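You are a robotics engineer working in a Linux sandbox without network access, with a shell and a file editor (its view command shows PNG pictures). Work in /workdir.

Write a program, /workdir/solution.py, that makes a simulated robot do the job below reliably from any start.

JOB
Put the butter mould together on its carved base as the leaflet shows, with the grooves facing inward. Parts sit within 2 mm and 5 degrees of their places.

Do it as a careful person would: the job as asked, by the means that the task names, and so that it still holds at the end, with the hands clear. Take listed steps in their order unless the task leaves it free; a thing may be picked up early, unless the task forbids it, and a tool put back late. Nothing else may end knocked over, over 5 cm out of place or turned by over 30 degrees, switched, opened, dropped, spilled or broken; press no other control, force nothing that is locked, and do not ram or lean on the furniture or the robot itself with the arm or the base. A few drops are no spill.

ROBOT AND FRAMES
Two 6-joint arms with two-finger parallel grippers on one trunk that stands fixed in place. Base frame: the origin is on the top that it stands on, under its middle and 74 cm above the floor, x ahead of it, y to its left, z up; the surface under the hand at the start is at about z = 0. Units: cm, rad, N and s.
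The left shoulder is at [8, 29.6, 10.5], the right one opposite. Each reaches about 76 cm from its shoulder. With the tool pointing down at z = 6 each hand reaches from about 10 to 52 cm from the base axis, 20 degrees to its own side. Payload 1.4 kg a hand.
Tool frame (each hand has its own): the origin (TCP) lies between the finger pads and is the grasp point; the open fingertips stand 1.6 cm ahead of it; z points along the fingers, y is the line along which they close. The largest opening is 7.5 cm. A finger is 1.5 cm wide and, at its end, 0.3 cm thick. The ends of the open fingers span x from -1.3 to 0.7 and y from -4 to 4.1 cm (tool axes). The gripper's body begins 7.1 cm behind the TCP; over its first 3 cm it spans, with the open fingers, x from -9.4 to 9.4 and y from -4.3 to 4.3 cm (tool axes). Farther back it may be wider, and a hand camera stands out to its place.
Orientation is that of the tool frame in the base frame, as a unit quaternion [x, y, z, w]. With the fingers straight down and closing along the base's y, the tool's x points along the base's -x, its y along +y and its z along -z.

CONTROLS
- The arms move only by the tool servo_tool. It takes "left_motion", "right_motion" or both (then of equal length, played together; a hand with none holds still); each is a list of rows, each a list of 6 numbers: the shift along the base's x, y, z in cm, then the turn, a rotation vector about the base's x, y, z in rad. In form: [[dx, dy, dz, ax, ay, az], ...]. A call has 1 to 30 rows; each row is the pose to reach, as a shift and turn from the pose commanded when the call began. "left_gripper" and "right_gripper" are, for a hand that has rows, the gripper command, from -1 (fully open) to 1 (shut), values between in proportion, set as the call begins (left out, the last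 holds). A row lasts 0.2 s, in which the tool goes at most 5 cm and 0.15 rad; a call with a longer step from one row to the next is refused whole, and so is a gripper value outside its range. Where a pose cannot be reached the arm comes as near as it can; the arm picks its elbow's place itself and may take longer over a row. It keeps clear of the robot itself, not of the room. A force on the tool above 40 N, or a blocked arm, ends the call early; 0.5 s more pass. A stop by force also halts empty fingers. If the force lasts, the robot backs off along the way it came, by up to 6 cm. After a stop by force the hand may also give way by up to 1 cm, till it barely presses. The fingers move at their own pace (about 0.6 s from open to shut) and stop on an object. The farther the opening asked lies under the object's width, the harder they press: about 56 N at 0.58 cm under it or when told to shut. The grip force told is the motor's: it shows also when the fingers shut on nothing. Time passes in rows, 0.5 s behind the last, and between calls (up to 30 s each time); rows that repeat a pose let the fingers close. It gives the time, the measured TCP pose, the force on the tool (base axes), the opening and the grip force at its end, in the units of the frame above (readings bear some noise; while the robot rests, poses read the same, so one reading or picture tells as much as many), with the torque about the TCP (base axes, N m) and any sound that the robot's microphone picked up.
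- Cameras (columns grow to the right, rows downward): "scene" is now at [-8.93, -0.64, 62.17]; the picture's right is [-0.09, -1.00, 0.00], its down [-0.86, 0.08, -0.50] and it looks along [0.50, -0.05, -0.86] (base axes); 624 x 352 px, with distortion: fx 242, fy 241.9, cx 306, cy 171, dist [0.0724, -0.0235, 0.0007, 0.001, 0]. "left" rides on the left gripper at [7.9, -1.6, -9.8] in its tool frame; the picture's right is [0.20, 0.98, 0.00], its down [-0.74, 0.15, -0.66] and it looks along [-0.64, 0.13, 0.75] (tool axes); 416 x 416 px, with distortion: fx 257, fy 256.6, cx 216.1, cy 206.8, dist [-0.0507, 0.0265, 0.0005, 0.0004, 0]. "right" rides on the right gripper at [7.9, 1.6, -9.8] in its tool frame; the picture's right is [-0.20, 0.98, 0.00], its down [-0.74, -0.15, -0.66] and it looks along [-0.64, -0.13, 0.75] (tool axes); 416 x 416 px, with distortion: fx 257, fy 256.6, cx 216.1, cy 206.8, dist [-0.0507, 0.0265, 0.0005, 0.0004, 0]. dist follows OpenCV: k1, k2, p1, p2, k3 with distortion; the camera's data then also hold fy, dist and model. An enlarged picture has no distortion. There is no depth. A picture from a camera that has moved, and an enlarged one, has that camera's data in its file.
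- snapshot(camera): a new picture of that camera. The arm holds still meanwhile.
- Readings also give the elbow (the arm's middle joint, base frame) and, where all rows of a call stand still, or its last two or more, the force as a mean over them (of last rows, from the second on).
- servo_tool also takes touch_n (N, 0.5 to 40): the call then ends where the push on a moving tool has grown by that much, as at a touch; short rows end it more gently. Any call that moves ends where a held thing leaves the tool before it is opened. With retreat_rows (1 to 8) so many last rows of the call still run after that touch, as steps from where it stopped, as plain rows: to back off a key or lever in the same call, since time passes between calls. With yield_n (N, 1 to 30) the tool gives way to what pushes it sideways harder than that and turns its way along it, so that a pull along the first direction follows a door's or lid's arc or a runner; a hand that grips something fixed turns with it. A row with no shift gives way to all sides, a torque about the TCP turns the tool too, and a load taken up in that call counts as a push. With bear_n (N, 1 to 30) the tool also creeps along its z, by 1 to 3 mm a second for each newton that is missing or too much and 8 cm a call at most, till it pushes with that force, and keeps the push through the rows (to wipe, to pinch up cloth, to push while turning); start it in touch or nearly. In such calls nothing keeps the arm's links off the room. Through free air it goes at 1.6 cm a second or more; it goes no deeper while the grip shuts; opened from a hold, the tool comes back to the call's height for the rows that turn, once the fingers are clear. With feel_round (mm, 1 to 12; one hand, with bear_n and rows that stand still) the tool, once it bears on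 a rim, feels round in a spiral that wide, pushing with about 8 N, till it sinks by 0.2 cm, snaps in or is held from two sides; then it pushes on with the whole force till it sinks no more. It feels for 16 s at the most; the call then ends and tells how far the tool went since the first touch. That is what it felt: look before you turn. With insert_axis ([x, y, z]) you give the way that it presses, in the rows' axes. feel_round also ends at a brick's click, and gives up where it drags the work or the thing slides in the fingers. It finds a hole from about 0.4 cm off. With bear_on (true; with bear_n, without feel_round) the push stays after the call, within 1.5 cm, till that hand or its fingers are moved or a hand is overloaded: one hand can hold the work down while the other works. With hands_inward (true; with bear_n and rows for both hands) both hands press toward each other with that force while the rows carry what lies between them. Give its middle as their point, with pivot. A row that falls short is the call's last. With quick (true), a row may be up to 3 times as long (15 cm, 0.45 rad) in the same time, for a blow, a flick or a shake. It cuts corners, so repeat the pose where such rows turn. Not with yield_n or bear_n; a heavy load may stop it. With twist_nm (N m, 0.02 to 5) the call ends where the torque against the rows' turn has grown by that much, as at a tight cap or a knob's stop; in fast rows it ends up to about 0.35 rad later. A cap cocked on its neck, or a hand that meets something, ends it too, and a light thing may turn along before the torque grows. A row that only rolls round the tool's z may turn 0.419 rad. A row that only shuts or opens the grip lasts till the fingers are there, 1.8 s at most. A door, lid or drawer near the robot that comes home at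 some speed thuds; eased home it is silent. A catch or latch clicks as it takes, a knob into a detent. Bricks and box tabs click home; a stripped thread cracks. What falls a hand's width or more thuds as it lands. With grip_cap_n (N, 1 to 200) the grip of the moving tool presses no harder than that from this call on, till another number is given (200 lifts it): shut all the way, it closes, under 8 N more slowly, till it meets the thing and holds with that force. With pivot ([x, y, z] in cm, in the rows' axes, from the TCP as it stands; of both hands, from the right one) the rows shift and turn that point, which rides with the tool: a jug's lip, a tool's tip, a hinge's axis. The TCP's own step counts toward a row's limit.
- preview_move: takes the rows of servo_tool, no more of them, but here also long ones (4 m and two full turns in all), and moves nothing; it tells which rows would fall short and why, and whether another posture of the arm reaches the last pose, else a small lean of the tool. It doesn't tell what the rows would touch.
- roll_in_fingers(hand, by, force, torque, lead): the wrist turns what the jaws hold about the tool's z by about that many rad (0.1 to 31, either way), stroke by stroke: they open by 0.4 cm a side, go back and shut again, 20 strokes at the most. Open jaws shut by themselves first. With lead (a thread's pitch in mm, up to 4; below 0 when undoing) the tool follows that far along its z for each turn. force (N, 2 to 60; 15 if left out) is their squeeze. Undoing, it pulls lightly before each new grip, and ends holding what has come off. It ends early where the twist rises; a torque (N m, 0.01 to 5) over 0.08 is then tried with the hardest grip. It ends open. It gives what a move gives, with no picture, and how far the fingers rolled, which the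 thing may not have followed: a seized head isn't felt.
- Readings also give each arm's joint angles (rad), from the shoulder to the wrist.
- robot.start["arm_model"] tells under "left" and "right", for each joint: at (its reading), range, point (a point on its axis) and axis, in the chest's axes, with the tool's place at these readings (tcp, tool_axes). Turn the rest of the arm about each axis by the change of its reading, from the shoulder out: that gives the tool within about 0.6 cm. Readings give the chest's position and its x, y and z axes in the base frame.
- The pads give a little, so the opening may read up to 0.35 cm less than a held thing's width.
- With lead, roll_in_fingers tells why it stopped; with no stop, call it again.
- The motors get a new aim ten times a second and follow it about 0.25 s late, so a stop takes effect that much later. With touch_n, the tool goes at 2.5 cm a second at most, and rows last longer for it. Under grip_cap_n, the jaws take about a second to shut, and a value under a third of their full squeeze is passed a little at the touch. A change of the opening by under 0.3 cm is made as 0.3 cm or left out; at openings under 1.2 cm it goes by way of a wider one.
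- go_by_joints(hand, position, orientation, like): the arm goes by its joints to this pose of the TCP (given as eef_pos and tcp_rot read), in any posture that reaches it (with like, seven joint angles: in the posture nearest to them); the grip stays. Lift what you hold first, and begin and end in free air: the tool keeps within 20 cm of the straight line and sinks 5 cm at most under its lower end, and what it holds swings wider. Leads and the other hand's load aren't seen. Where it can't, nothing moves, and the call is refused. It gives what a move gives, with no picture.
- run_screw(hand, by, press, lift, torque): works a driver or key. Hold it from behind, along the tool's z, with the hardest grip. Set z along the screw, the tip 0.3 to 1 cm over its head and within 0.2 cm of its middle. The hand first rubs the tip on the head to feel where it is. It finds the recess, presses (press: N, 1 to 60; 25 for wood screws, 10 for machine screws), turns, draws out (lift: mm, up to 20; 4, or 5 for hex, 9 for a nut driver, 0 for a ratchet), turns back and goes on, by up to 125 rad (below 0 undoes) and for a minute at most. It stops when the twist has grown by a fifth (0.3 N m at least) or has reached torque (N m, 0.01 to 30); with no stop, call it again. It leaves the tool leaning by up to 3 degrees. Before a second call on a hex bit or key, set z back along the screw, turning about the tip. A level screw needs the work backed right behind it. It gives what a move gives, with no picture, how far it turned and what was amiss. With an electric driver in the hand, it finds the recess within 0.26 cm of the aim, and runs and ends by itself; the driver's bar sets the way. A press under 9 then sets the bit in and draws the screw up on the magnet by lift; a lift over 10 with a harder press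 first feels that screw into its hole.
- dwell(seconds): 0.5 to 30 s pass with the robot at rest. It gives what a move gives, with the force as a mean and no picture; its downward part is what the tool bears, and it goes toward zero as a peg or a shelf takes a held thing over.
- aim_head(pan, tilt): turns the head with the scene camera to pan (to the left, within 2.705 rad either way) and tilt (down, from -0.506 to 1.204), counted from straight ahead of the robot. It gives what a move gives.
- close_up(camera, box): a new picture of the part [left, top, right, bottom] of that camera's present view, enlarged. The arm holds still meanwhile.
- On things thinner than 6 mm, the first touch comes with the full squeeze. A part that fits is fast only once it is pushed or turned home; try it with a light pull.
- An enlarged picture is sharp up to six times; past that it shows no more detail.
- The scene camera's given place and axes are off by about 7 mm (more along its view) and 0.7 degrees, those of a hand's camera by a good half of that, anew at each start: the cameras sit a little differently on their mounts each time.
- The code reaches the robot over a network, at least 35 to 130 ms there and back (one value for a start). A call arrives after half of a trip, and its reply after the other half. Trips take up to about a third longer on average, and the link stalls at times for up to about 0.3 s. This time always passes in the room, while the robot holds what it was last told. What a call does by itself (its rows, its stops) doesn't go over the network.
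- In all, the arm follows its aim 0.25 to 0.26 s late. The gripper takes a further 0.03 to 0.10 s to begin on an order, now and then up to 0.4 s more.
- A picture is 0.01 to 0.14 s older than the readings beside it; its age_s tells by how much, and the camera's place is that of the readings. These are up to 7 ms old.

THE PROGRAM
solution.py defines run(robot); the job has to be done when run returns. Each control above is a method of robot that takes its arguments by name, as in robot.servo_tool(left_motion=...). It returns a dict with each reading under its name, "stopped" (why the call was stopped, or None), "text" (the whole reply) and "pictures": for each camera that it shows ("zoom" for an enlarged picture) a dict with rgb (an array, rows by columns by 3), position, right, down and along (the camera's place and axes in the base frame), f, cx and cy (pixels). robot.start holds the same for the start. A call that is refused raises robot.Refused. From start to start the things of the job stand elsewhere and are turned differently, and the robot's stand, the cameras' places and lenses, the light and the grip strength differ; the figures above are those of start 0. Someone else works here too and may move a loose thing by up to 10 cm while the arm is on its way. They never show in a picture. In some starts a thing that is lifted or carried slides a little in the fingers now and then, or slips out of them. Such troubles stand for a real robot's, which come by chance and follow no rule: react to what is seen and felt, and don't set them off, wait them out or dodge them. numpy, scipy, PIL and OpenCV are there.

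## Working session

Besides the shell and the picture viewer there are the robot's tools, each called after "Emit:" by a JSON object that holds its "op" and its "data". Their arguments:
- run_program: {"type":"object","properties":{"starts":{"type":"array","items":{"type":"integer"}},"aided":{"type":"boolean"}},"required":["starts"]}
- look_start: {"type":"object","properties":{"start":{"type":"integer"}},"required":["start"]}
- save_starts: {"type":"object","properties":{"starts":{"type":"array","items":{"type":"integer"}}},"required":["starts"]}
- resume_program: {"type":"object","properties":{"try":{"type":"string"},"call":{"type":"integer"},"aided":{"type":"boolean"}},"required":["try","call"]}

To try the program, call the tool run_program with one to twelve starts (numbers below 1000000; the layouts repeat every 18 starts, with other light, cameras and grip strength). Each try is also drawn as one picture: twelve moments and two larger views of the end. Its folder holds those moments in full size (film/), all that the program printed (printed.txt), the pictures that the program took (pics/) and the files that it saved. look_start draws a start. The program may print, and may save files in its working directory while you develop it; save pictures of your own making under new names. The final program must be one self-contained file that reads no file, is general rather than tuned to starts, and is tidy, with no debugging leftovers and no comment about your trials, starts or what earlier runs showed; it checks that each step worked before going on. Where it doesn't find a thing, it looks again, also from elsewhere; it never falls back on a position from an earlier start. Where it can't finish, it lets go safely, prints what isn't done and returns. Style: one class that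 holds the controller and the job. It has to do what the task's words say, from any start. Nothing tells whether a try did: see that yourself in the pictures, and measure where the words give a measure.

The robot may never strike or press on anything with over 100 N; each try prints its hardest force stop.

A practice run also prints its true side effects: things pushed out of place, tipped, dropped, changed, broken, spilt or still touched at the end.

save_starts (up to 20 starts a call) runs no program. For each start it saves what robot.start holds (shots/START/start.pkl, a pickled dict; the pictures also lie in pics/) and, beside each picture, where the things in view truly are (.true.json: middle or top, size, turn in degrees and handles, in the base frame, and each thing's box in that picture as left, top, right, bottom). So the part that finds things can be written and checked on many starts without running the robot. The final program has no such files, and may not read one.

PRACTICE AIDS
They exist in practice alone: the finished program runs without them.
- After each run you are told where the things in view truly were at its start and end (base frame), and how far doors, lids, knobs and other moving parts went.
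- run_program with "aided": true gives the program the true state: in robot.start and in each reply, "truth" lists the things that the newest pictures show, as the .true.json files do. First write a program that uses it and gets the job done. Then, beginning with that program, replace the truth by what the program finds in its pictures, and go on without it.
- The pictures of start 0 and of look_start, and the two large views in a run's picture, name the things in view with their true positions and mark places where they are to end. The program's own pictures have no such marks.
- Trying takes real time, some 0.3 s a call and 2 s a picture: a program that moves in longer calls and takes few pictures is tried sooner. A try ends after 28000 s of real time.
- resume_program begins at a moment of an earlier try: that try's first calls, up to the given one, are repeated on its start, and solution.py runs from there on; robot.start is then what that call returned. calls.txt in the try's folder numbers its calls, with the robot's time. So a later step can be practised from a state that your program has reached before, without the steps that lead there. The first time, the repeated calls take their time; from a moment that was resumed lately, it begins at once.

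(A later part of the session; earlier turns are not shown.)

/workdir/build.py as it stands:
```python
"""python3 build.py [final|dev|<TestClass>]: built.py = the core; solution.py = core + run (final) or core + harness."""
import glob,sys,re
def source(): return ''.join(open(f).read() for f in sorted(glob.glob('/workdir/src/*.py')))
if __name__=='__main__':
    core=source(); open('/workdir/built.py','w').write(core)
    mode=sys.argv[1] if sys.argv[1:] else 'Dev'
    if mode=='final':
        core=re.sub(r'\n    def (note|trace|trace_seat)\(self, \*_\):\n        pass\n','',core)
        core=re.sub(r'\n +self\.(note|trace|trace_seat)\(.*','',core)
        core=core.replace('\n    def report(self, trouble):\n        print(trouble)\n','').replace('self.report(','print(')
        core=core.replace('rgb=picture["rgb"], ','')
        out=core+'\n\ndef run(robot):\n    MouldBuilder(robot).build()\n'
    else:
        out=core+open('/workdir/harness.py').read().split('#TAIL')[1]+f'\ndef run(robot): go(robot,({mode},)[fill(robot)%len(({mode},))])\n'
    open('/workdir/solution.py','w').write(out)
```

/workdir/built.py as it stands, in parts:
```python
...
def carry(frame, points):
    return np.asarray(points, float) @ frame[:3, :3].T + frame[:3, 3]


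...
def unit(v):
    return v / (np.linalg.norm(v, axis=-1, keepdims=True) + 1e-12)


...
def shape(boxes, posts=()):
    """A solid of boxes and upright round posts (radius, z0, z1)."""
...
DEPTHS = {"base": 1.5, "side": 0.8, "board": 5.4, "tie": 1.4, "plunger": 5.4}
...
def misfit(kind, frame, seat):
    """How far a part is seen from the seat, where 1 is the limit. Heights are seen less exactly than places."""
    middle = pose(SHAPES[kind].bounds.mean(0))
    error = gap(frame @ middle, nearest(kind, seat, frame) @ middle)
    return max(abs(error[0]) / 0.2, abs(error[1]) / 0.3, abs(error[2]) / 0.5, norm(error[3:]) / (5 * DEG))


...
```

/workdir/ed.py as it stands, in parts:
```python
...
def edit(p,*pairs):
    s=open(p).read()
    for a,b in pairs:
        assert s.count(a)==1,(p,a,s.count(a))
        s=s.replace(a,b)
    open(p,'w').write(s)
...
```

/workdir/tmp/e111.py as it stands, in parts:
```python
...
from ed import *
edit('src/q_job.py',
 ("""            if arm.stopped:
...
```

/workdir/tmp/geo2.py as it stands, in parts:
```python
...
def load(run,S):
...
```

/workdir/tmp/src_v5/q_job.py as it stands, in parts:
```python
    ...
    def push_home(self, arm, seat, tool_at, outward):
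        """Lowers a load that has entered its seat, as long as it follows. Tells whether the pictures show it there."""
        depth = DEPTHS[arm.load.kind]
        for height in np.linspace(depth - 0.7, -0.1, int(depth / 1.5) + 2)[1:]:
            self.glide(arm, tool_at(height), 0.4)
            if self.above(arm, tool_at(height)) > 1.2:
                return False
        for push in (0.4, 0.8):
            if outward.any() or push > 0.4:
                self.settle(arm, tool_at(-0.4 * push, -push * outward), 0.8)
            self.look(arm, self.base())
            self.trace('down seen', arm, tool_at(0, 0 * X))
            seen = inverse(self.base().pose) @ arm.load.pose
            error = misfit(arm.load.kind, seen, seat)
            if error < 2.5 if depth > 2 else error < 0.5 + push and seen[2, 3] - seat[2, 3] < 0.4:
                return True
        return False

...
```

```bash
cd /workdir && cat tmp/ends.py && python3 tmp/ends.py <<'E'
432: carved mould base middle [33.6, -8.9, 1.1], turned -9.0 degrees; grooved mould side middle [33.1, -12.6, 4.5], turned -9.0 degrees; mould end board middle [27.9, -8.0, 4.9], turned -9.0 degrees; brass tie middle [40.9, -10.1, 7.1], turned 171.0 degrees; grooved mould side middle [34.2, -5.3, 4.5], turned 171.0 degrees; mould end board middle [39.4, -9.8, 4.9], turned 171.0 degrees; brass tie middle [26.4, -7.7, 7.1], turned 171.0 degrees; butter plunger middle [33.6, -8.8, 6.4], turned 171.0 degrees
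433: carved mould base middle [30.2, 32.6, 1.1], turned -49.0 degrees; grooved mould side middle [27.4, 30.2, 4.5], turned -49.0 degrees; mould end board middle [34.0, 28.2, 4.9], turned -49.0 degrees; brass tie middle [25.3, 38.2, 7.1], turned 130.0 degrees; grooved mould side middle [33.0, 35.0, 4.5], turned 131.0 degrees; mould end board middle [26.4, 36.9, 4.9], turned -49.0 degrees; brass tie middle [35.1, 27.0, 7.1], turned -49.0 degrees; butter plunger middle [30.3, 32.6, 6.4], turned -50.0 degrees
434: carved mould base middle [34.4, -16.7, 1.1], turned 44.0 degrees; grooved mould side middle [37.0, -19.4, 4.5], turned 44.0 degrees; mould end board middle [38.6, -12.6, 4.9], turned -136.0 degrees; brass tie middle [29.1, -21.9, 7.1], turned 44.0 degrees; grooved mould side middle [31.8, -14.1, 4.5], turned -136.0 degrees; mould end board middle [30.2, -20.7, 4.9], turned -136.0 degrees; brass tie middle [39.7, -11.6, 7.1], turned 44.0 degrees; butter plunger middle [34.3, -16.8, 6.4], turned 44.0 degrees
435: carved mould base middle [36.5, -16.7, 1.1], turned -141.0 degrees; grooved mould side middle [34.2, -13.8, 4.5], turned -141.0 degrees; mould end board middle [32.0, -20.3, 4.9], turned -141.0 degrees; brass tie middle [30.8, -21.3, 7.1], turned -141.0 degrees; grooved mould side middle [38.9, -19.5, 4.5], turned 39.0 degrees; mould end board middle [41.0, -13.0, 4.9], turned -141.0 degrees; brass tie middle [42.3, -12.0, 7.1], turned -140.0 degrees; butter plunger middle [36.6, -16.6, 6.4], turned 39.0 degrees
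436: carved mould base middle [30.3, -27.0, 1.1], turned 49.0 degrees; grooved mould side middle [27.5, -24.5, 4.5], turned -131.0 degrees; mould end board middle [26.5, -31.3, 4.9], turned -131.0 degrees; brass tie middle [25.3, -32.6, 7.1], turned 49.0 degrees; grooved mould side middle [33.1, -29.3, 4.5], turned 49.0 degrees; mould end board middle [34.1, -22.5, 4.9], turned -131.0 degrees; brass tie middle [35.2, -21.4, 7.1], turned -131.0 degrees; butter plunger middle [30.3, -26.9, 6.4], turned 49.0 degrees
437: carved mould base middle [42.4, -12.9, 1.1], turned -20.0 degrees; grooved mould side middle [43.6, -9.4, 4.5], turned 160.0 degrees; mould end board middle [36.9, -10.9, 4.9], turned -20.0 degrees; brass tie middle [49.3, -15.3, 7.1], turned 160.0 degrees; grooved mould side middle [41.1, -16.3, 4.5], turned -19.0 degrees; mould end board middle [47.9, -14.8, 4.9], turned -19.0 degrees; brass tie middle [35.4, -10.4, 7.1], turned 161.0 degrees; butter plunger middle [42.4, -12.9, 6.4], turned -19.0 degrees
438: carved mould base middle [25.4, -9.6, 1.1], turned -140.0 degrees; grooved mould side middle [27.7, -12.4, 4.5], turned 40.0 degrees; mould end board middle [20.9, -13.3, 4.9], turned 40.0 degrees; brass tie middle [19.6, -14.3, 7.1], turned -141.0 degrees; grooved mould side middle [23.0, -6.7, 4.5], turned -140.0 degrees; mould end board middle [29.9, -5.9, 4.9], turned -141.0 degrees; brass tie middle [31.0, -4.8, 7.1], turned 40.0 degrees; butter plunger middle [25.4, -9.7, 6.4], turned -140.0 degrees
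439: carved mould base middle [45.2, 22.4, 1.1], turned -38.0 degrees; grooved mould side middle [47.4, 25.3, 4.5], turned 142.0 degrees; mould end board middle [49.7, 18.8, 4.9], turned 142.0 degrees; brass tie middle [39.3, 27.0, 7.1], turned -39.0 degrees; grooved mould side middle [42.8, 19.5, 4.5], turned -38.0 degrees; mould end board middle [40.6, 26.0, 4.9], turned -38.0 degrees; brass tie middle [50.9, 17.8, 7.1], turned -38.0 degrees; butter plunger middle [45.0, 22.3, 6.4], turned 142.0 degrees
440: carved mould base middle [44.4, -19.7, 1.1], turned 43.0 degrees; grooved mould side middle [46.9, -22.4, 4.5], turned 43.0 degrees; mould end board middle [40.2, -23.6, 4.9], turned -137.0 degrees; brass tie middle [49.9, -14.8, 7.1], turned -137.0 degrees; grooved mould side middle [41.9, -17.0, 4.5], turned -138.0 degrees; mould end board middle [48.7, -15.8, 4.9], turned -137.0 degrees; brass tie middle [38.9, -24.7, 7.1], turned 43.0 degrees; butter plunger middle [44.4, -19.7, 6.4], turned 43.0 degrees
441: carved mould base middle [36.8, -3.8, 1.1], turned 146.0 degrees; grooved mould side middle [34.7, -6.9, 4.5], turned -34.0 degrees; mould end board middle [41.6, -7.1, 4.9], turned -34.0 degrees; brass tie middle [30.6, 0.4, 7.1], turned 147.0 degrees; grooved mould side middle [38.9, -0.7, 4.5], turned 146.0 degrees; mould end board middle [32.0, -0.6, 4.9], turned -34.0 degrees; brass tie middle [42.9, -7.9, 7.1], turned 146.0 degrees; butter plunger middle [36.7, -3.8, 6.4], turned 146.0 degrees
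442: carved mould base middle [31.8, -18.2, 1.1], turned -116.0 degrees; grooved mould side middle [28.5, -16.6, 4.5], turned -116.0 degrees; mould end board middle [34.4, -13.0, 4.9], turned -116.0 degrees; brass tie middle [28.4, -25.0, 7.1], turned 64.0 degrees; grooved mould side middle [35.1, -19.8, 4.5], turned 64.0 degrees; mould end board middle [29.2, -23.4, 4.9], turned -116.0 degrees; brass tie middle [35.2, -11.4, 7.1], turned 64.0 degrees; butter plunger middle [31.8, -18.1, 6.4], turned 64.0 degrees
443: carved mould base middle [39.1, -14.4, 1.1], turned -78.0 degrees; grooved mould side middle [35.4, -15.2, 4.5], turned -79.0 degrees; mould end board middle [40.2, -20.1, 4.9], turned -78.0 degrees; brass tie middle [40.5, -21.7, 7.1], turned -78.0 degrees; grooved mould side middle [42.7, -13.7, 4.5], turned 102.0 degrees; mould end board middle [37.9, -8.7, 4.9], turned -78.0 degrees; brass tie middle [37.6, -7.2, 7.1], turned -78.0 degrees; butter plunger middle [39.1, -14.4, 6.4], turned -78.0 degrees
E
```

```text
"""ends.py: reads the pasted 'truly, at the end' lines from stdin and measures the parts against their places"""
import sys,re,numpy as np
want={'grooved mould side':(0,3.7,4.5),'mould end board':(5.8,0,4.9),'brass tie':(7.4,0,7.1),'butter plunger':(0,0,6.4)}
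for line in sys.stdin:
    if not line.strip(): continue
    tag,rest=line.split(':',1)
    items=[(n.strip(),np.array(eval(p)),float(t)) for n,p,t in re.findall(r'([a-z ]+) middle (\[.*?\]), turned (-?[\d.]+)',rest)]
    b=[i for i in items if 'base' in i[0]][0]
    c,s=np.cos(np.radians(b[2])),np.sin(np.radians(b[2]))
    worst,wa,ok=(0,''),0,True
    for n,p,t in items:
        if n not in want: continue
        d=p-b[1]; l=np.array([c*d[0]+s*d[1],-s*d[0]+c*d[1],p[2]])
        e=np.linalg.norm(np.abs(l)-want[n]); worst=max(worst,(round(e,2),n))
        a=(t-b[2]+90)%180-90; wa=max(wa,abs(a))
        if 'side' in n: ok&=abs((t-b[2]-(0 if l[1]<0 else 180)+180)%360-180)<6
    print(tag,'worst',worst,'angle',wa,'grooves in',ok)
432 worst (np.float64(0.12), 'brass tie') angle 0 grooves in True
433 worst (np.float64(0.1), 'butter plunger') angle 1.0 grooves in True
434 worst (np.float64(0.14), 'butter plunger') angle 0 grooves in True
435 worst (np.float64(0.14), 'butter plunger') angle 1.0 grooves in True
436 worst (np.float64(0.15), 'brass tie') angle 0 grooves in True
437 worst (np.float64(0.14), 'brass tie') angle 1.0 grooves in True
438 worst (np.float64(0.14), 'brass tie') angle 1.0 grooves in True
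439 worst (np.float64(0.22), 'butter plunger') angle 1.0 grooves in True
440 worst (np.float64(0.17), 'brass tie') angle 1.0 grooves in True
441 worst (np.float64(0.1), 'butter plunger') angle 1.0 grooves in True
442 worst (np.float64(0.22), 'brass tie') angle 0 grooves in True
443 worst (np.float64(0.15), 'brass tie') angle 1.0 grooves in True
```

View /workdir/runs/053_start437/film.png

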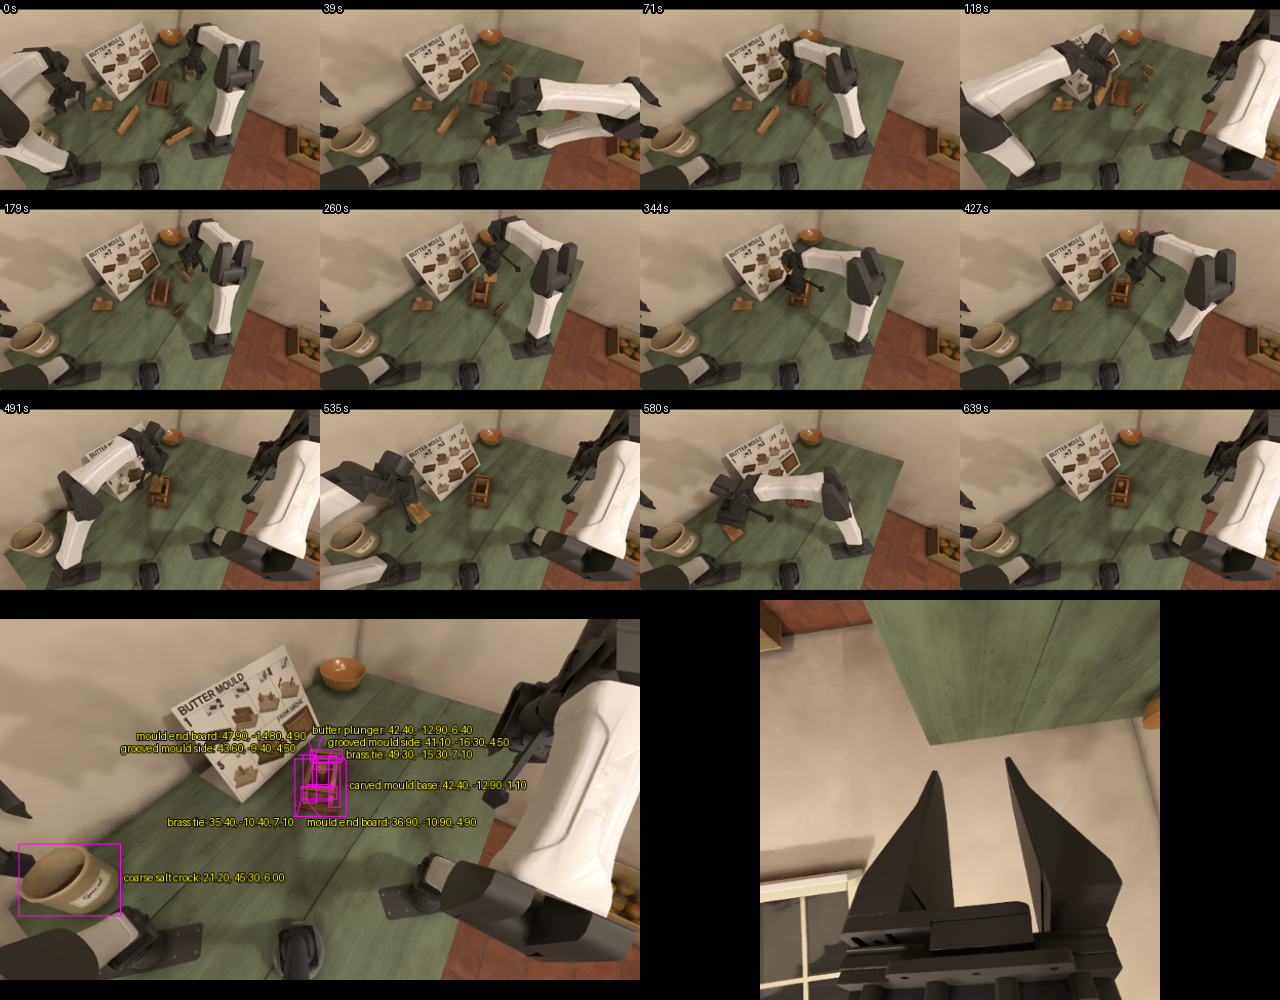

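```bash
cd /workdir && python3 build.py Dev; head -c 600 runs/053_start442/calls.txt; echo; grep -c . runs/053_start442/calls.txt
```

```text
1 2.8 s servo_tool
2 6.0 s servo_tool
3 9.1 s servo_tool
4 11.7 s servo_tool
5 13.1 s aim_head
6 13.2 s snapshot
7 15.1 s aim_head
8 15.1 s snapshot
9 16.6 s aim_head
10 16.7 s snapshot
11 17.0 s snapshot
12 17.1 s close_up
13 17.2 s close_up
14 17.3 s close_up
15 17.4 s close_up
16 17.5 s close_up
17 17.6 s close_up
18 17.7 s close_up
19 17.8 s close_up
20 34.6 s servo_tool
21 38.5 s servo_tool
22 42.2 s servo_tool
23 42.3 s snapshot
24 42.4 s snapshot
25 44.0 s servo_tool
26 45.7 s servo_tool
27 45.8 s snapshot
28 47.2 s servo_tool
29 48.6 s servo_tool
30 52.5 s servo_tool
31 53.5 s servo_to
287
```

Emit:
{"op": "run_program", "data": {"starts": [442,439]}}

```text
start 442: the program ran to its end; ended at 480 s after 288 calls; force stops 0; side effects: none; picture: runs/054_start442/film.png
truly, at the start (base frame, cm): carved mould base middle [31.8, -18.2, 1.1], turned -116.0 degrees; grooved mould side middle [12.1, -10.0, 3.1], turned -76.0 degrees; mould end board middle [48.6, -21.0, 2.7], turned -77.0 degrees; brass tie middle [45.5, -8.0, 1.3], turned -149.0 degrees; grooved mould side middle [14.6, 2.4, 3.1], turned -29.0 degrees; mould end board middle [41.5, -30.1, 2.7], turned -4.0 degrees; brass tie middle [56.5, -15.4, 1.3], turned 174.0 degrees; butter plunger middle [21.9, 15.8, 4.2], turned 86.0 degrees; butter mould leaflet middle [53.2, 11.2, 13.3], turned -46.0 degrees; coarse salt crock middle [14.1, 52.3, 6.0], turned -30.0 degrees
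truly, at the end (base frame, cm): carved mould base middle [31.8, -18.2, 1.1], turned -116.0 degrees; grooved mould side middle [28.5, -16.6, 4.5], turned -116.0 degrees; mould end board middle [34.4, -13.0, 4.9], turned -116.0 degrees; brass tie middle [28.4, -24.9, 7.1], turned 64.0 degrees; grooved mould side middle [35.1, -19.8, 4.5], turned 64.0 degrees; mould end board middle [29.2, -23.4, 4.9], turned -116.0 degrees; brass tie middle [35.1, -11.6, 7.1], turned 64.0 degrees; butter plunger middle [31.8, -18.2, 6.4], turned 64.0 degrees; coarse salt crock middle [14.1, 52.3, 6.0], turned -30.0 degrees
The butter mould is put together.
calls 289 real 461 cpu 44 seated 7

start 439: the program ran to its end; ended at 516 s after 321 calls; force stops 0; side effects: none; picture: runs/054_start439/film.png
truly, at the start (base frame, cm): carved mould base middle [44.6, 20.7, 1.1], turned -28.0 degrees; grooved mould side middle [51.3, 50.1, 3.1], turned -113.0 degrees; mould end board middle [18.7, 23.8, 2.7], turned -144.0 degrees; brass tie middle [37.3, 3.5, 1.3], turned -164.0 degrees; grooved mould side middle [63.1, 32.1, 3.1], turned -161.0 degrees; mould end board middle [25.8, 2.9, 2.7], turned -113.0 degrees; brass tie middle [31.2, 10.2, 1.3], turned -33.0 degrees; butter plunger middle [30.3, 37.6, 4.2], turned 122.0 degrees; glazed butter bowl middle [23.5, -36.3, 3.6], turned 135.0 degrees; butter mould leaflet middle [60.0, 0.9, 13.3], turned -137.0 degrees
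truly, at the end (base frame, cm): carved mould base middle [45.2, 22.3, 1.1], turned -38.0 degrees; grooved mould side middle [47.5, 25.2, 4.5], turned 142.0 degrees; mould end board middle [49.7, 18.7, 4.9], turned 142.0 degrees; brass tie middle [39.4, 26.9, 7.1], turned -39.0 degrees; grooved mould side middle [42.9, 19.4, 4.5], turned -39.0 degrees; mould end board middle [40.6, 25.9, 4.9], turned -38.0 degrees; brass tie middle [51.0, 17.7, 7.1], turned -38.0 degrees; butter plunger middle [45.2, 22.3, 6.4], turned 141.0 degrees; glazed butter bowl middle [23.5, -36.3, 3.6], turned 135.0 degrees
The butter mould is put together.
calls 322 real 495 cpu 44 seated 7
```

```bash
cd /workdir && sed -n '/plan tie/,$p' runs/054_start442/dev.txt | grep -v "  look\|plan.*n=1.*rest" | cut -c1-170 | tail -36; echo; grep -h "seat tie" runs/0[345]*/dev.txt | awk '{gsub(/[\[\]]/,""); print $7}' | python3 -c "
import sys,numpy as np
x=np.array([float(l) for l in sys.stdin]); print(len(x),np.histogram(np.abs(x),[0,.3,.6,.9,1.2,1.5,1.8,2.1,3,99])[0])"
```

```text
164 264s plan tie at [ 56.19 -15.62] n=1 right cost 2.8 slant 30 twist 0 pad [0.  0.  2.4] -> seat [7.4 0.  5.8]
164 264s plan tie at [ 56.19 -15.62] n=1 right cost 4.9 slant 30 twist 0 pad [0.  0.  2.6] -> seat [-7.4  0.   5.8]
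164 264s plan tie at [45.11 -8.12] n=1 right cost 1.9 slant 8 twist 0 pad [0.  0.  2.2] -> seat [7.4 0.  5.8]
164 264s plan tie at [45.11 -8.12] n=1 right cost 2.1 slant 0 twist 0 pad [0.  0.  2.4] -> seat [-7.4  0.   5.8]
164 264s plan tie at [45.11 -8.12] n=1 right cost 2.1 slant 0 twist 0 pad [0.  0.  2.4] -> seat [-7.4  0.   5.8]
171 281s plan tie at [45.1  -8.08] n=1 right cost 2.2 slant 0 twist 0 pad [0.  0.  2.4] -> seat [-7.4  0.   5.8]
177 293s at grip [0.0 -0.3 -0.2 | 0.02 0.03 0.28] F [0.0, -0.5, -0.3] w 3.09
179 295s plan tie at [45.04 -8.21] n=1 right cost 0.6 slant 0 twist 0 pad [0.  0.  2.4] -> seat [-7.4  0.   5.8]
192 318s hover seen [-0.1 -0.2 -0.7 | 0.17 -0.02 -0.23] F [-1.2, 0.1, -1.9] w 1.02
193 323s entered [0.7 0.4 0.3 | -0.16 -0.11 -0.13] F [-1.2, 0.3, -2.0] w 1.02
197 328s down seen [-1.2 2.6 0.8 | 0.56 0.21 0.19] F [0.9, 0.1, 2.1] w 1.02
201 332s seat tie 121 0.98 [-1.0 1.1 -0.1 | 0.53 1.71 -0.21]
201 332s plan tie at [ 56.59 -15.56] n=1 right cost 7.7 slant 30 twist -20 pad [0.  0.  2.6] -> seat [7.4 0.  5.8]
206 341s plan tie at [ 56.26 -15.51] n=1 right cost 4.1 slant 23 twist 0 pad [0.  0.  2.6] -> seat [7.4 0.  5.8]
216 366s at grip [-0.1 -0.1 0.4 | 0.17 -0.21 0.09] F [7.7, -0.5, 0.2] w 3.13
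218 369s plan tie at [ 55.79 -15.6 ] n=1 right cost 1.2 slant 23 twist -0 pad [0.  0.  2.6] -> seat [7.4 0.  5.8]
233 400s hover seen [-0.4 0.7 -1.2 | 0.45 0.23 0.12] F [-0.1, 0.2, -0.8] w 1.05
234 405s entered [-0.8 0.7 -1.1 | 0.27 0.01 0.38] F [-0.3, 1.7, -0.7] w 1.05
238 410s down seen [-0.2 0.1 1.4 | -0.25 -0.73 0.06] F [0.4, 1.9, 1.1] w 1.05
242 413s seat tie 42 1.00 [-0.4 0.3 0.2 | 0.07 -0.39 -0.14]
242 413s plan plunger at [21.55 15.98] n=1 right cost 0.9 slant 23 twist 0 pad [0.  0.  7.1] -> seat [0.  0.  2.2]
248 423s plan plunger at [21.54 15.95] n=1 right cost 0.9 slant 23 twist 0 pad [0.  0.  7.1] -> seat [0.  0.  2.2]
254 435s at grip [-0.5 -0.2 -0.3 | -0.11 0.07 0.23] F [0.7, 1.2, 3.3] w 5.07
256 438s plan plunger at [21.69 15.59] n=1 right cost 0.8 slant 23 twist -0 pad [-0.  -0.   7.1] -> seat [0.  0.  2.2]
268 458s hover seen [-1.0 -0.3 -0.9 | -0.11 0.34 0.04] F [0.2, -0.5, -1.4] w 2.82
269 463s entered [0.3 0.6 0.1 | -0.01 -0.23 -0.05] F [-0.2, -0.8, -2.9] w 2.82
275 469s down seen [0.7 -0.1 0.8 | -0.34 -0.40 0.28] F [0.2, 0.3, 2.5] w 2.82
279 472s seat plunger 75 0.90 [0.0 0.4 -0.1 | -1.08 0.63 -0.20]
288 480s survey: base(31.5,-18.3,1.1) tie(34.6,-11.7,7.1)S board(34.0,-13.0,5.0)S side(34.7,-19.9,4.5)S tie(27.9,-25.0,7.1)S board(28.8,-23.5,5.0)S plunger(31.4,-18.3,6.4

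103 [36 40 13  8  3  1  0  2  0]
```

```bash
cd /workdir && cat > tmp/t_tie.py <<'E'
import glob,re,numpy as np,sys
rows=[]
for f in sorted(glob.glob('/workdir/runs/'+(sys.argv[1] if sys.argv[1:] else '0[2-9]*')+'/dev.txt')):
    if int(f.split('/')[-2][:3])<27 or 'start354' in f: continue
    kind=None; downs=[]; sign=0
    for l in open(f):
        m=re.search(r'plan (\w+) at.*-> seat \[ *(-?[\d.]+)',l)
        if m: kind,sign=m[1],np.sign(float(m[2]))
        if 'hover seen' in l: downs=[]
        num=lambda l:[float(x) for x in re.search(r'\[(.*?)\]',l)[1].replace('|','').split()]
        if 'down seen' in l and kind=='tie': downs.append(num(l))
        if 'seat tie' in l and downs:
            s=num(l); rows.append((f.split('/')[-2],len(downs),[round(d[0]*sign,1) for d in downs],round(s[0]*sign,1),s[1],s[2],s[5])); downs=[]
a=np.array([(r[2][-1],*r[3:]) for r in rows]); print(len(a),'mean',a.mean(0).round(2),'sd',a.std(0).round(2),'corr',np.corrcoef(a[:,0],a[:,1])[0,1].round(2))
print(np.histogram(a[:,1],np.arange(-2.5,2.6,.5))[0])
for r in rows:
    if r[1]>1 or abs(r[3])>1.1 or r[2][0]>.8: print(*r)
E
python3 tmp/t_tie.py
```

```text
96 mean [ 0.21  0.   -0.15  0.06 -0.06] sd [0.69 0.54 0.51 0.5  0.27] corr 0.9
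[ 0  0  3 11 32 33 12  4  1  0]
031_start253 1 [np.float64(1.8)] 1.4 -0.0 0.2 -0.14
032_start258 2 [np.float64(2.7), np.float64(2.1)] 1.5 -0.6 1.6 -0.29
032_start258 1 [np.float64(1.0)] 0.7 -1.0 0.7 0.07
032_start258 1 [np.float64(0.9)] 0.8 0.2 0.6 -0.26
034_start275 1 [np.float64(1.5)] 0.4 0.2 -0.5 0.04
034_start294 2 [np.float64(1.9), np.float64(1.2)] 0.7 -0.7 0.8 -0.41
037_start296 1 [np.float64(0.9)] 0.4 -0.5 0.2 -0.21
037_start302 1 [np.float64(-1.0)] -1.2 -0.9 0.1 -0.01
037_start306 1 [np.float64(0.9)] 0.4 -0.1 -0.0 -0.23
037_start307 1 [np.float64(1.7)] 1.3 0.7 0.6 0.09
037_start312 1 [np.float64(1.9)] 0.4 -0.0 0.6 -0.12
037_start330 1 [np.float64(1.5)] 1.0 -0.9 1.3 0.05
039_start402 1 [np.float64(1.5)] 0.9 -0.8 0.8 0.06
044_start344 1 [np.float64(0.9)] 0.3 -0.7 -0.3 -0.05
044_start345 1 [np.float64(1.2)] 0.2 -0.6 0.1 0.21
044_start346 2 [np.float64(2.2), np.float64(0.4)] -0.1 -1.4 -0.2 0.66
048_start347 1 [np.float64(1.1)] 0.3 -0.2 0.4 0.72
048_start360 1 [np.float64(1.0)] 0.7 -0.1 0.3 0.19
054_start442 1 [np.float64(1.2)] 1.0 1.1 -0.1 -0.21
```

```bash
cd /workdir && cat > tmp/t_seat.py <<'E'
import glob,re,numpy as np
rows={}
for f in sorted(glob.glob('/workdir/runs/0[2-9]*/dev.txt')):
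    if int(f.split('/')[-2][:3])<27 or 'start354' in f: continue
    last=False
    for l in open(f):
        if 'down seen' in l: last=True
        m=re.search(r'seat (\w+) (\d+) ([\d.]+) \[(.*?)\]',l)
        if m and last and float(m[3])>.7: rows.setdefault(m[1],[]).append([float(x) for x in m[4].replace('|','').split()]); last=False
np.set_printoptions(precision=2,suppress=True)
for k,a in rows.items():
    a=np.array(a); r=np.hypot(a[:,0],a[:,1]); print(k,len(a),'sd',a.std(0),'xy pct50/90/97/max',np.percentile(r,[50,90,97,100]))
E
python3 tmp/t_seat.py; grep -n "def unit" -A3 src/a_math.py
```

```text
side 96 sd [0.42 0.24 0.29 0.33 0.2  0.16] xy pct50/90/97/max [0.41 0.77 0.93 1.04]
board 95 sd [0.48 0.54 0.4  0.23 0.49 0.21] xy pct50/90/97/max [0.63 1.06 1.31 1.84]
tie 96 sd [0.54 0.51 0.5  0.35 0.5  0.27] xy pct50/90/97/max [0.58 1.22 1.49 1.62]
plunger 45 sd [0.67 0.59 0.62 0.48 0.54 0.55] xy pct50/90/97/max [0.85 1.3  1.4  1.57]
83:def unit(v):
84-    return v / (np.linalg.norm(v, axis=-1, keepdims=True) + 1e-12)
```

```bash
cd /workdir && python3 - <<'E'
from ed import edit
edit('src/q_job.py',
('''            error = misfit(arm.load.kind, seen, seat)
            if error < 2.5 if depth > 2 else error < 0.5 + push and seen[2, 3] - seat[2, 3] < 0.4:
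                return True
''','''            error, offset = misfit(arm.load.kind, seen, seat), (seen - seat)[:3] @ (0, 0, 1.3, 1)
            snug = error < 0.5 + push and offset[2] < 0.4 and offset @ unit(outward) < 0.25 * push
            if snug or depth > 2 and error < 2.5:
                return True
'''))
E
python3 - <<'E'
import re
s=open('/workdir/src/q_job.py').read()
s=s.replace('''            error, offset = misfit(arm.load.kind, seen, seat), (seen - seat)[:3] @ (0, 0, 1.3, 1)
''','''            error, offset = misfit(arm.load.kind, seen, seat), carry(seen, middle) - carry(seat, middle)
''').replace('''        depth = DEPTHS[arm.load.kind]
        for height in np.linspace(depth - 0.7''','''        depth, middle = DEPTHS[arm.load.kind], arm.load.shape.bounds.mean(0)
        for height in np.linspace(depth - 0.7''')
open('/workdir/src/q_job.py','w').write(s)
E
sed -n '/def push_home/,/return False$/p' src/q_job.py; sed -n '/for push in (0.4/,/return False$/p' src/q_job.py; python3 build.py Dev
```

```text
    def push_home(self, arm, seat, tool_at, outward):
        """Lowers a load that has entered its seat, as long as it follows. Tells whether the pictures show it there."""
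        depth, middle = DEPTHS[arm.load.kind], arm.load.shape.bounds.mean(0)
        for height in np.linspace(depth - 0.7, -0.1, int(depth / 1.5) + 2)[1:]:
            self.glide(arm, tool_at(height), 0.4)
            if self.above(arm, tool_at(height)) > 1.2:
                return False
        for push in (0.4, 0.8):
            if outward.any() or push > 0.4:
                self.settle(arm, tool_at(-0.4 * push, -push * outward), 0.8)
            self.look(arm, self.base())
            self.trace('down seen', arm, tool_at(0, 0 * X))
            seen = inverse(self.base().pose) @ arm.load.pose
            error, offset = misfit(arm.load.kind, seen, seat), carry(seen, middle) - carry(seat, middle)
            snug = error < 0.5 + push and offset[2] < 0.4 and offset @ unit(outward) < 0.25 * push
            if snug or depth > 2 and error < 2.5:
                return True
        return False
```

Emit:
{"op": "run_program", "data": {"starts": [442,258,307,330,402,253]}}

```text
start 442: the program ran to its end; ended at 636 s after 378 calls; force stops 0; side effects: none; picture: runs/055_start442/film.png
truly, at the start (base frame, cm): carved mould base middle [31.8, -18.2, 1.1], turned -116.0 degrees; grooved mould side middle [12.1, -10.0, 3.1], turned -76.0 degrees; mould end board middle [48.6, -21.0, 2.7], turned -77.0 degrees; brass tie middle [45.5, -8.0, 1.3], turned -149.0 degrees; grooved mould side middle [14.6, 2.4, 3.1], turned -29.0 degrees; mould end board middle [41.5, -30.1, 2.7], turned -4.0 degrees; brass tie middle [56.5, -15.4, 1.3], turned 174.0 degrees; butter plunger middle [21.9, 15.8, 4.2], turned 86.0 degrees; butter mould leaflet middle [53.2, 11.2, 13.3], turned -46.0 degrees; coarse salt crock middle [14.1, 52.3, 6.0],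 turned -30.0 degrees
truly, at the end (base frame, cm): carved mould base middle [31.8, -18.2, 1.1], turned -116.0 degrees; grooved mould side middle [28.5, -16.6, 4.5], turned -116.0 degrees; mould end board middle [34.4, -13.0, 4.9], turned -116.0 degrees; brass tie middle [28.5, -24.9, 7.1], turned -116.0 degrees; grooved mould side middle [35.1, -19.8, 4.5], turned 64.0 degrees; mould end board middle [29.2, -23.4, 4.9], turned -117.0 degrees; brass tie middle [35.2, -11.6, 7.1], turned 64.0 degrees; butter plunger middle [31.9, -18.2, 6.4], turned 64.0 degrees; coarse salt crock middle [14.1, 52.3, 6.0], turned -30.0 degrees
220 the tie slipped out of the fingers
The butter mould is put together.
calls 379 real 599 cpu 63 seated 7

start 258: the program ran to its end; ended at 462 s after 280 calls; force stops 0; side effects: none; picture: runs/055_start258/film.png
truly, at the start (base frame, cm): carved mould base middle [25.4, -9.6, 1.1], turned -140.0 degrees; grooved mould side middle [3.7, -14.1, 3.1], turned -36.0 degrees; mould end board middle [35.4, -31.5, 2.7], turned -53.0 degrees; brass tie middle [46.8, -22.2, 1.3], turned 16.0 degrees; grooved mould side middle [10.7, 4.5, 3.1], turned -73.0 degrees; mould end board middle [35.3, -38.9, 2.7], turned -22.0 degrees; brass tie middle [16.2, -24.6, 1.3], turned 110.0 degrees; butter plunger middle [21.6, 23.5, 4.2], turned -43.0 degrees; coarse salt crock middle [10.6, 48.8, 6.0], turned -30.0 degrees; butter mould leaflet middle [51.6, 8.1, 13.3], turned -44.0 degrees
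truly, at the end (base frame, cm): carved mould base middle [25.4, -9.6, 1.1], turned -140.0 degrees; grooved mould side middle [27.8, -12.5, 4.5], turned 40.0 degrees; mould end board middle [21.0, -13.3, 4.9], turned 39.0 degrees; brass tie middle [19.6, -14.5, 7.1], turned 39.0 degrees; grooved mould side middle [23.0, -6.7, 4.5], turned -140.0 degrees; mould end board middle [29.9, -5.8, 4.9], turned 39.0 degrees; brass tie middle [31.0, -4.8, 7.1], turned 40.0 degrees; butter plunger middle [25.4, -9.7, 6.4], turned -140.0 degrees; coarse salt crock middle [10.6, 48.8, 6.0], turned -30.0 degrees
The butter mould is put together.
calls 281 real 437 cpu 49 seated 7

start 307: the program ran to its end; ended at 510 s after 304 calls; force stops 0; side effects: none; picture: runs/055_start307/film.png
truly, at the start (base frame, cm): carved mould base middle [30.2, 32.6, 1.1], turned -49.0 degrees; grooved mould side middle [53.7, 39.7, 3.1], turned -130.0 degrees; mould end board middle [26.6, 12.2, 2.7], turned -170.0 degrees; brass tie middle [31.6, 1.7, 1.3], turned -13.0 degrees; grooved mould side middle [58.8, 35.3, 3.1], turned -148.0 degrees; mould end board middle [25.1, -3.6, 2.7], turned -137.0 degrees; brass tie middle [44.7, 9.4, 1.3], turned 162.0 degrees; butter plunger middle [61.2, 24.0, 4.2], turned -140.0 degrees; glazed butter bowl middle [23.5, -43.3, 3.6], turned 135.0 degrees; butter mould leaflet middle [63.4, -0.9, 13.3], turned -136.0 degrees
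truly, at the end (base frame, cm): carved mould base middle [30.2, 32.6, 1.1], turned -49.0 degrees; grooved mould side middle [27.4, 30.2, 4.5], turned -49.0 degrees; mould end board middle [34.0, 28.2, 4.9], turned -49.0 degrees; brass tie middle [25.4, 38.2, 7.1], turned 131.0 degrees; grooved mould side middle [33.0, 35.1, 4.5], turned 131.0 degrees; mould end board middle [26.4, 37.0, 4.9], turned -49.0 degrees; brass tie middle [35.1, 27.0, 7.1], turned -49.0 degrees; butter plunger middle [30.2, 32.6, 6.4], turned -50.0 degrees; glazed butter bowl middle [23.5, -43.3, 3.6], turned 135.0 degrees
252 the fingers missed the plunger
The butter mould is put together.
calls 305 real 480 cpu 46 seated 7

start 330: the program ran to its end; ended at 490 s after 286 calls; force stops 0; side effects: none; picture: runs/055_start330/film.png
truly, at the start (base frame, cm): carved mould base middle [25.4, -9.6, 1.1], turned -140.0 degrees; grooved mould side middle [3.7, -14.1, 3.1], turned -36.0 degrees; mould end board middle [35.4, -31.5, 2.7], turned -53.0 degrees; brass tie middle [46.8, -22.2, 1.3], turned 16.0 degrees; grooved mould side middle [10.7, 4.5, 3.1], turned -73.0 degrees; mould end board middle [35.3, -38.9, 2.7], turned -22.0 degrees; brass tie middle [16.2, -24.6, 1.3], turned 110.0 degrees; butter plunger middle [21.6, 23.5, 4.2], turned -43.0 degrees; coarse salt crock middle [10.6, 48.8, 6.0], turned -30.0 degrees; butter mould leaflet middle [51.6, 8.1, 13.3], turned -44.0 degrees
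truly, at the end (base frame, cm): carved mould base middle [25.4, -9.6, 1.1], turned -140.0 degrees; grooved mould side middle [27.8, -12.5, 4.5], turned 40.0 degrees; mould end board middle [20.9, -13.3, 4.9], turned 40.0 degrees; brass tie middle [19.6, -14.4, 7.1], turned -140.0 degrees; grooved mould side middle [23.0, -6.8, 4.5], turned -140.0 degrees; mould end board middle [29.9, -5.9, 4.9], turned -140.0 degrees; brass tie middle [31.1, -4.9, 7.1], turned 40.0 degrees; butter plunger middle [25.4, -9.6, 6.4], turned -140.0 degrees; coarse salt crock middle [10.6, 48.8, 6.0], turned -30.0 degrees
The butter mould is put together.
calls 287 real 485 cpu 49 seated 7

start 402: the program ran to its end; ended at 486 s after 303 calls; force stops 0; side effects: none; picture: runs/055_start402/film.png
truly, at the start (base frame, cm): carved mould base middle [25.4, -9.6, 1.1], turned -140.0 degrees; grooved mould side middle [3.7, -14.1, 3.1], turned -36.0 degrees; mould end board middle [35.4, -31.5, 2.7], turned -53.0 degrees; brass tie middle [46.8, -22.2, 1.3], turned 16.0 degrees; grooved mould side middle [10.7, 4.5, 3.1], turned -73.0 degrees; mould end board middle [35.3, -38.9, 2.7], turned -22.0 degrees; brass tie middle [16.2, -24.6, 1.3], turned 110.0 degrees; butter plunger middle [21.6, 23.5, 4.2], turned -43.0 degrees; coarse salt crock middle [10.6, 48.8, 6.0], turned -30.0 degrees; butter mould leaflet middle [51.6, 8.1, 13.3], turned -44.0 degrees
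truly, at the end (base frame, cm): carved mould base middle [25.4, -9.6, 1.1], turned -140.0 degrees; grooved mould side middle [27.8, -12.4, 4.5], turned 40.0 degrees; mould end board middle [20.9, -13.3, 4.9], turned 40.0 degrees; brass tie middle [31.0, -4.9, 7.1], turned 40.0 degrees; grooved mould side middle [23.0, -6.7, 4.5], turned -140.0 degrees; mould end board middle [29.8, -5.9, 4.9], turned -140.0 degrees; brass tie middle [19.6, -14.4, 7.1], turned 40.0 degrees; butter plunger middle [25.3, -9.6, 6.4], turned -140.0 degrees; coarse salt crock middle [10.6, 48.8, 6.0], turned -30.0 degrees
The butter mould is put together.
calls 304 real 459 cpu 51 seated 7

start 253: the program ran to its end; ended at 477 s after 286 calls; force stops 0; side effects: none; picture: runs/055_start253/film.png
truly, at the start (base frame, cm): carved mould base middle [30.2, 32.6, 1.1], turned -49.0 degrees; grooved mould side middle [53.7, 39.7, 3.1], turned -130.0 degrees; mould end board middle [26.6, 12.2, 2.7], turned -170.0 degrees; brass tie middle [31.6, 1.7, 1.3], turned -13.0 degrees; grooved mould side middle [58.8, 35.3, 3.1], turned -148.0 degrees; mould end board middle [25.1, -3.6, 2.7], turned -137.0 degrees; brass tie middle [44.7, 9.4, 1.3], turned 162.0 degrees; butter plunger middle [61.2, 24.0, 4.2], turned -140.0 degrees; glazed butter bowl middle [23.5, -43.3, 3.6], turned 135.0 degrees; butter mould leaflet middle [63.4, -0.9, 13.3], turned -136.0 degrees
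truly, at the end (base frame, cm): carved mould base middle [30.2, 32.6, 1.1], turned -49.0 degrees; grooved mould side middle [27.4, 30.2, 4.5], turned -49.0 degrees; mould end board middle [34.0, 28.2, 4.9], turned -49.0 degrees; brass tie middle [25.3, 38.2, 7.1], turned 131.0 degrees; grooved mould side middle [33.0, 35.0, 4.5], turned 131.0 degrees; mould end board middle [26.4, 37.0, 4.9], turned -49.0 degrees; brass tie middle [35.1, 27.0, 7.1], turned -49.0 degrees; butter plunger middle [30.2, 32.6, 6.4], turned -49.0 degrees; glazed butter bowl middle [23.5, -43.3, 3.6], turned 135.0 degrees
The butter mould is put together.
calls 287 real 462 cpu 41 seated 7
```

```bash
cd /workdir && for r in 258 330 402; do echo == $r; sed -n '/plan tie/,/plan plunger/p' runs/055_start$r/dev.txt | grep "down seen\|seat tie\|entered\|hover seen\|-> seat" | grep -v "n=1 .*plan" | cut -c1-120 | grep -v "plan tie" ; grep "seat side\|seat board" runs/055_start$r/dev.txt | cut -c1-90; done; grep -B6 -A3 "missed" runs/055_start307/dev.txt | cut -c1-170
```

```text
== 258
189 315s hover seen [0.1 -0.7 0.6 | -0.11 0.07 0.16] F [0.1, 0.5, -0.6] w 1.03
190 320s entered [-0.8 -0.6 -0.6 | 0.05 0.27 0.00] F [-0.5, -2.3, -3.1] w 1.03
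194 325s down seen [-2.1 -3.0 3.7 | -0.71 0.14 -0.36] F [-1.5, 0.3, 3.8] w 1.03
197 330s down seen [-1.6 -3.1 3.1 | -0.65 0.41 -0.35] F [-1.7, -0.5, 4.1] w 1.03
201 333s seat tie 35 0.97 [-1.1 -0.6 0.9 | 0.32 -0.60 -0.48]
226 375s hover seen [0.1 -0.5 -0.4 | 0.31 -0.05 0.25] F [1.1, 0.1, -1.2] w 1.04
227 380s entered [-1.3 0.1 -1.2 | -0.07 -0.05 -0.01] F [-2.1, -0.6, -1.7] w 1.04
231 385s down seen [1.0 0.4 0.3 | 0.44 -0.74 -0.31] F [1.8, 0.2, -0.1] w 1.04
235 388s seat tie 107 0.96 [0.5 -0.2 0.2 | 0.60 -0.35 -0.54]
235 388s plan plunger at [21.56 23.25] n=1 left cost 0.9 slant 22 twist 0 pad [0.  0.  7.1] -> seat [0.  0.  2.2]
51 85s seat side 203 0.89 [0.4 -0.3 0.7 | 0.16 -0.13 0.07]
84 136s seat side 244 0.87 [-0.0 -0.4 0.9 | 0.27 -0.06 0.16]
121 190s seat board 48 0.84 [0.8 -0.0 0.5 | 0.00 0.14 0.04]
161 258s seat board 77 0.95 [0.8 0.9 1.3 | -0.59 0.08 0.28]
== 330
193 339s hover seen [-0.8 0.5 -0.2 | 0.08 0.06 0.14] F [-0.6, 0.4, -1.4] w 1.03
194 344s entered [-0.5 -0.2 0.0 | -0.02 0.01 -0.11] F [-0.8, -0.6, -1.6] w 1.03
198 350s down seen [-1.8 -2.8 3.4 | -0.80 0.18 -0.17] F [-1.4, 0.2, 1.9] w 1.03
201 354s down seen [-1.2 -3.2 3.4 | -0.96 0.17 -0.42] F [-1.0, 0.4, 3.9] w 1.03
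205 357s seat tie 42 1.00 [-0.7 -0.6 0.8 | 0.20 -0.67 -0.35]
230 401s hover seen [-1.2 -1.0 -3.7 | -1.11 0.28 -0.04] F [2.0, 0.5, -1.1] w 1.03
231 406s entered [1.3 -0.3 0.9 | 0.22 -0.54 0.02] F [-1.1, 0.0, -0.9] w 1.03
235 412s down seen [1.0 -0.6 0.2 | 0.42 -0.78 -0.29] F [1.0, 1.0, 0.2] w 1.03
239 415s seat tie 103 0.95 [0.4 -0.8 0.1 | 0.31 -0.48 -0.38]
239 415s plan plunger at [22.48 23.65] n=1 left cost 0.9 slant 22 twist 0 pad [0.  0.  7.1] -> seat [0.  0.  2.2]
52 88s seat side 218 0.97 [0.7 0.3 0.5 | -0.43 -0.24 -0.13]
85 141s seat side 270 0.88 [0.3 0.1 0.5 | 0.03 0.03 0.27]
122 197s seat board 46 0.82 [0.4 -0.0 0.6 | 0.00 0.09 -0.04]
163 273s seat board 61 0.99 [0.4 0.5 0.6 | 0.02 -0.26 0.05]
== 402
184 287s hover seen [-0.7 -0.5 -0.7 | -0.04 0.22 0.16] F [-0.2, -0.5, -1.1] w 1.04
185 292s entered [-0.3 -0.5 -0.0 | 0.16 -0.20 0.16] F [-0.8, -1.4, -1.8] w 1.04
189 297s down seen [0.3 -0.3 0.4 | 0.08 -0.66 -0.29] F [0.9, 0.0, -1.2] w 1.04
193 300s seat tie 116 0.94 [-0.2 -0.3 -0.1 | 0.81 0.01 -0.43]
247 398s hover seen [0.6 -0.2 -0.3 | -0.04 0.01 0.03] F [0.3, 0.1, -0.2] w 1.04
248 404s entered [-0.8 -0.7 0.2 | 0.17 0.11 0.02] F [-0.1, -0.5, -2.6] w 1.04
252 409s down seen [-0.8 -0.6 1.3 | 0.10 0.13 0.04] F [0.3, -1.3, 1.3] w 1.04
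256 412s seat tie 34 1.00 [-0.5 -0.5 0.6 | 0.40 -0.46 0.11]
256 412s plan plunger at [22.15 22.96] n=1 left cost 0.9 slant 22 twist 0 pad [0.  0.  7.1] -> seat [0.  0.  2.2]
52 85s seat side 201 0.96 [0.2 0.1 0.7 | 0.17 -0.07 -0.02]
85 135s seat side 266 0.89 [-0.1 -0.2 0.8 | 0.24 -0.03 0.07]
122 189s seat board 42 0.91 [0.5 -0.0 0.6 | 0.02 0.24 -0.18]
159 243s seat board 76 0.91 [0.8 0.1 0.7 | -0.05 0.29 -0.25]
238 408s seat tie 78 0.92 [0.4 0.1 -0.1 | 0.38 -0.01 0.51]
238 408s plan plunger at [62.13 23.39] n=1 left cost 2.9 slant 37 twist 0 pad [0.  0.  7.1] -> seat [0.  0.  2.2]
243 416s   look52 l sw=0.15 hand[-0.2 -0.3 -1.6 | 0.08 0.28 -0.02] st=0.5 plunger:91,0.95
243 416s plan plunger at [62.02 23.41] n=1 left cost 2.9 slant 37 twist 0 pad [0.  0.  7.1] -> seat [0.  0.  2.2]
247 423s   look53 l sw=0.13 hand[-0.8 -0.1 -0.6 | 0.03 0.25 -0.01] st=0.5 plunger:86,0.92
250 430s at grip [-0.0 0.8 -2.5 | -0.13 -0.02 0.05] F [2.4, -0.3, 0.5] w 5.04
252 432s TROUBLE the fingers missed the plunger
261 444s survey: base(31.0,32.3,1.1) board(27.2,36.7,5.0)S tie(26.2,37.9,7.2)S tie(35.8,26.7,7.1)S board(34.7,27.8,5.0)S side(28.1,29.9,4.6)S side(33.7,34.7,4.6)S plunger
261 444s plan plunger at [57.09 25.65] n=1 left cost 1.6 slant 30 twist 0 pad [0.  0.  7.1] -> seat [0.  0.  2.2]
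266 453s   look54 l sw=0.13 hand[1.0 1.5 1.0 | 0.03 -0.16 0.22] st=0.6 plunger:82,0.93
```

```bash
cd /workdir && python3 build.py final && python3 tmp/unused.py; awk 'length>120' solution.py; python3 -c "import ast;ast.parse(open('solution.py').read())"; cp solution.py tmp/final_v6.py; rm -rf tmp/src_v6; cp -r src tmp/src_v6; diff tmp/final_v5.py tmp/final_v6.py
```

```text
1986c1986
<         depth = DEPTHS[arm.load.kind]
---
>         depth, middle = DEPTHS[arm.load.kind], arm.load.shape.bounds.mean(0)
1996,1997c1996,1998
<             error = misfit(arm.load.kind, seen, seat)
<             if error < 2.5 if depth > 2 else error < 0.5 + push and seen[2, 3] - seat[2, 3] < 0.4:
---
>             error, offset = misfit(arm.load.kind, seen, seat), carry(seen, middle) - carry(seat, middle)
>             snug = error < 0.5 + push and offset[2] < 0.4 and offset @ unit(outward) < 0.25 * push
>             if snug or depth > 2 and error < 2.5:
```

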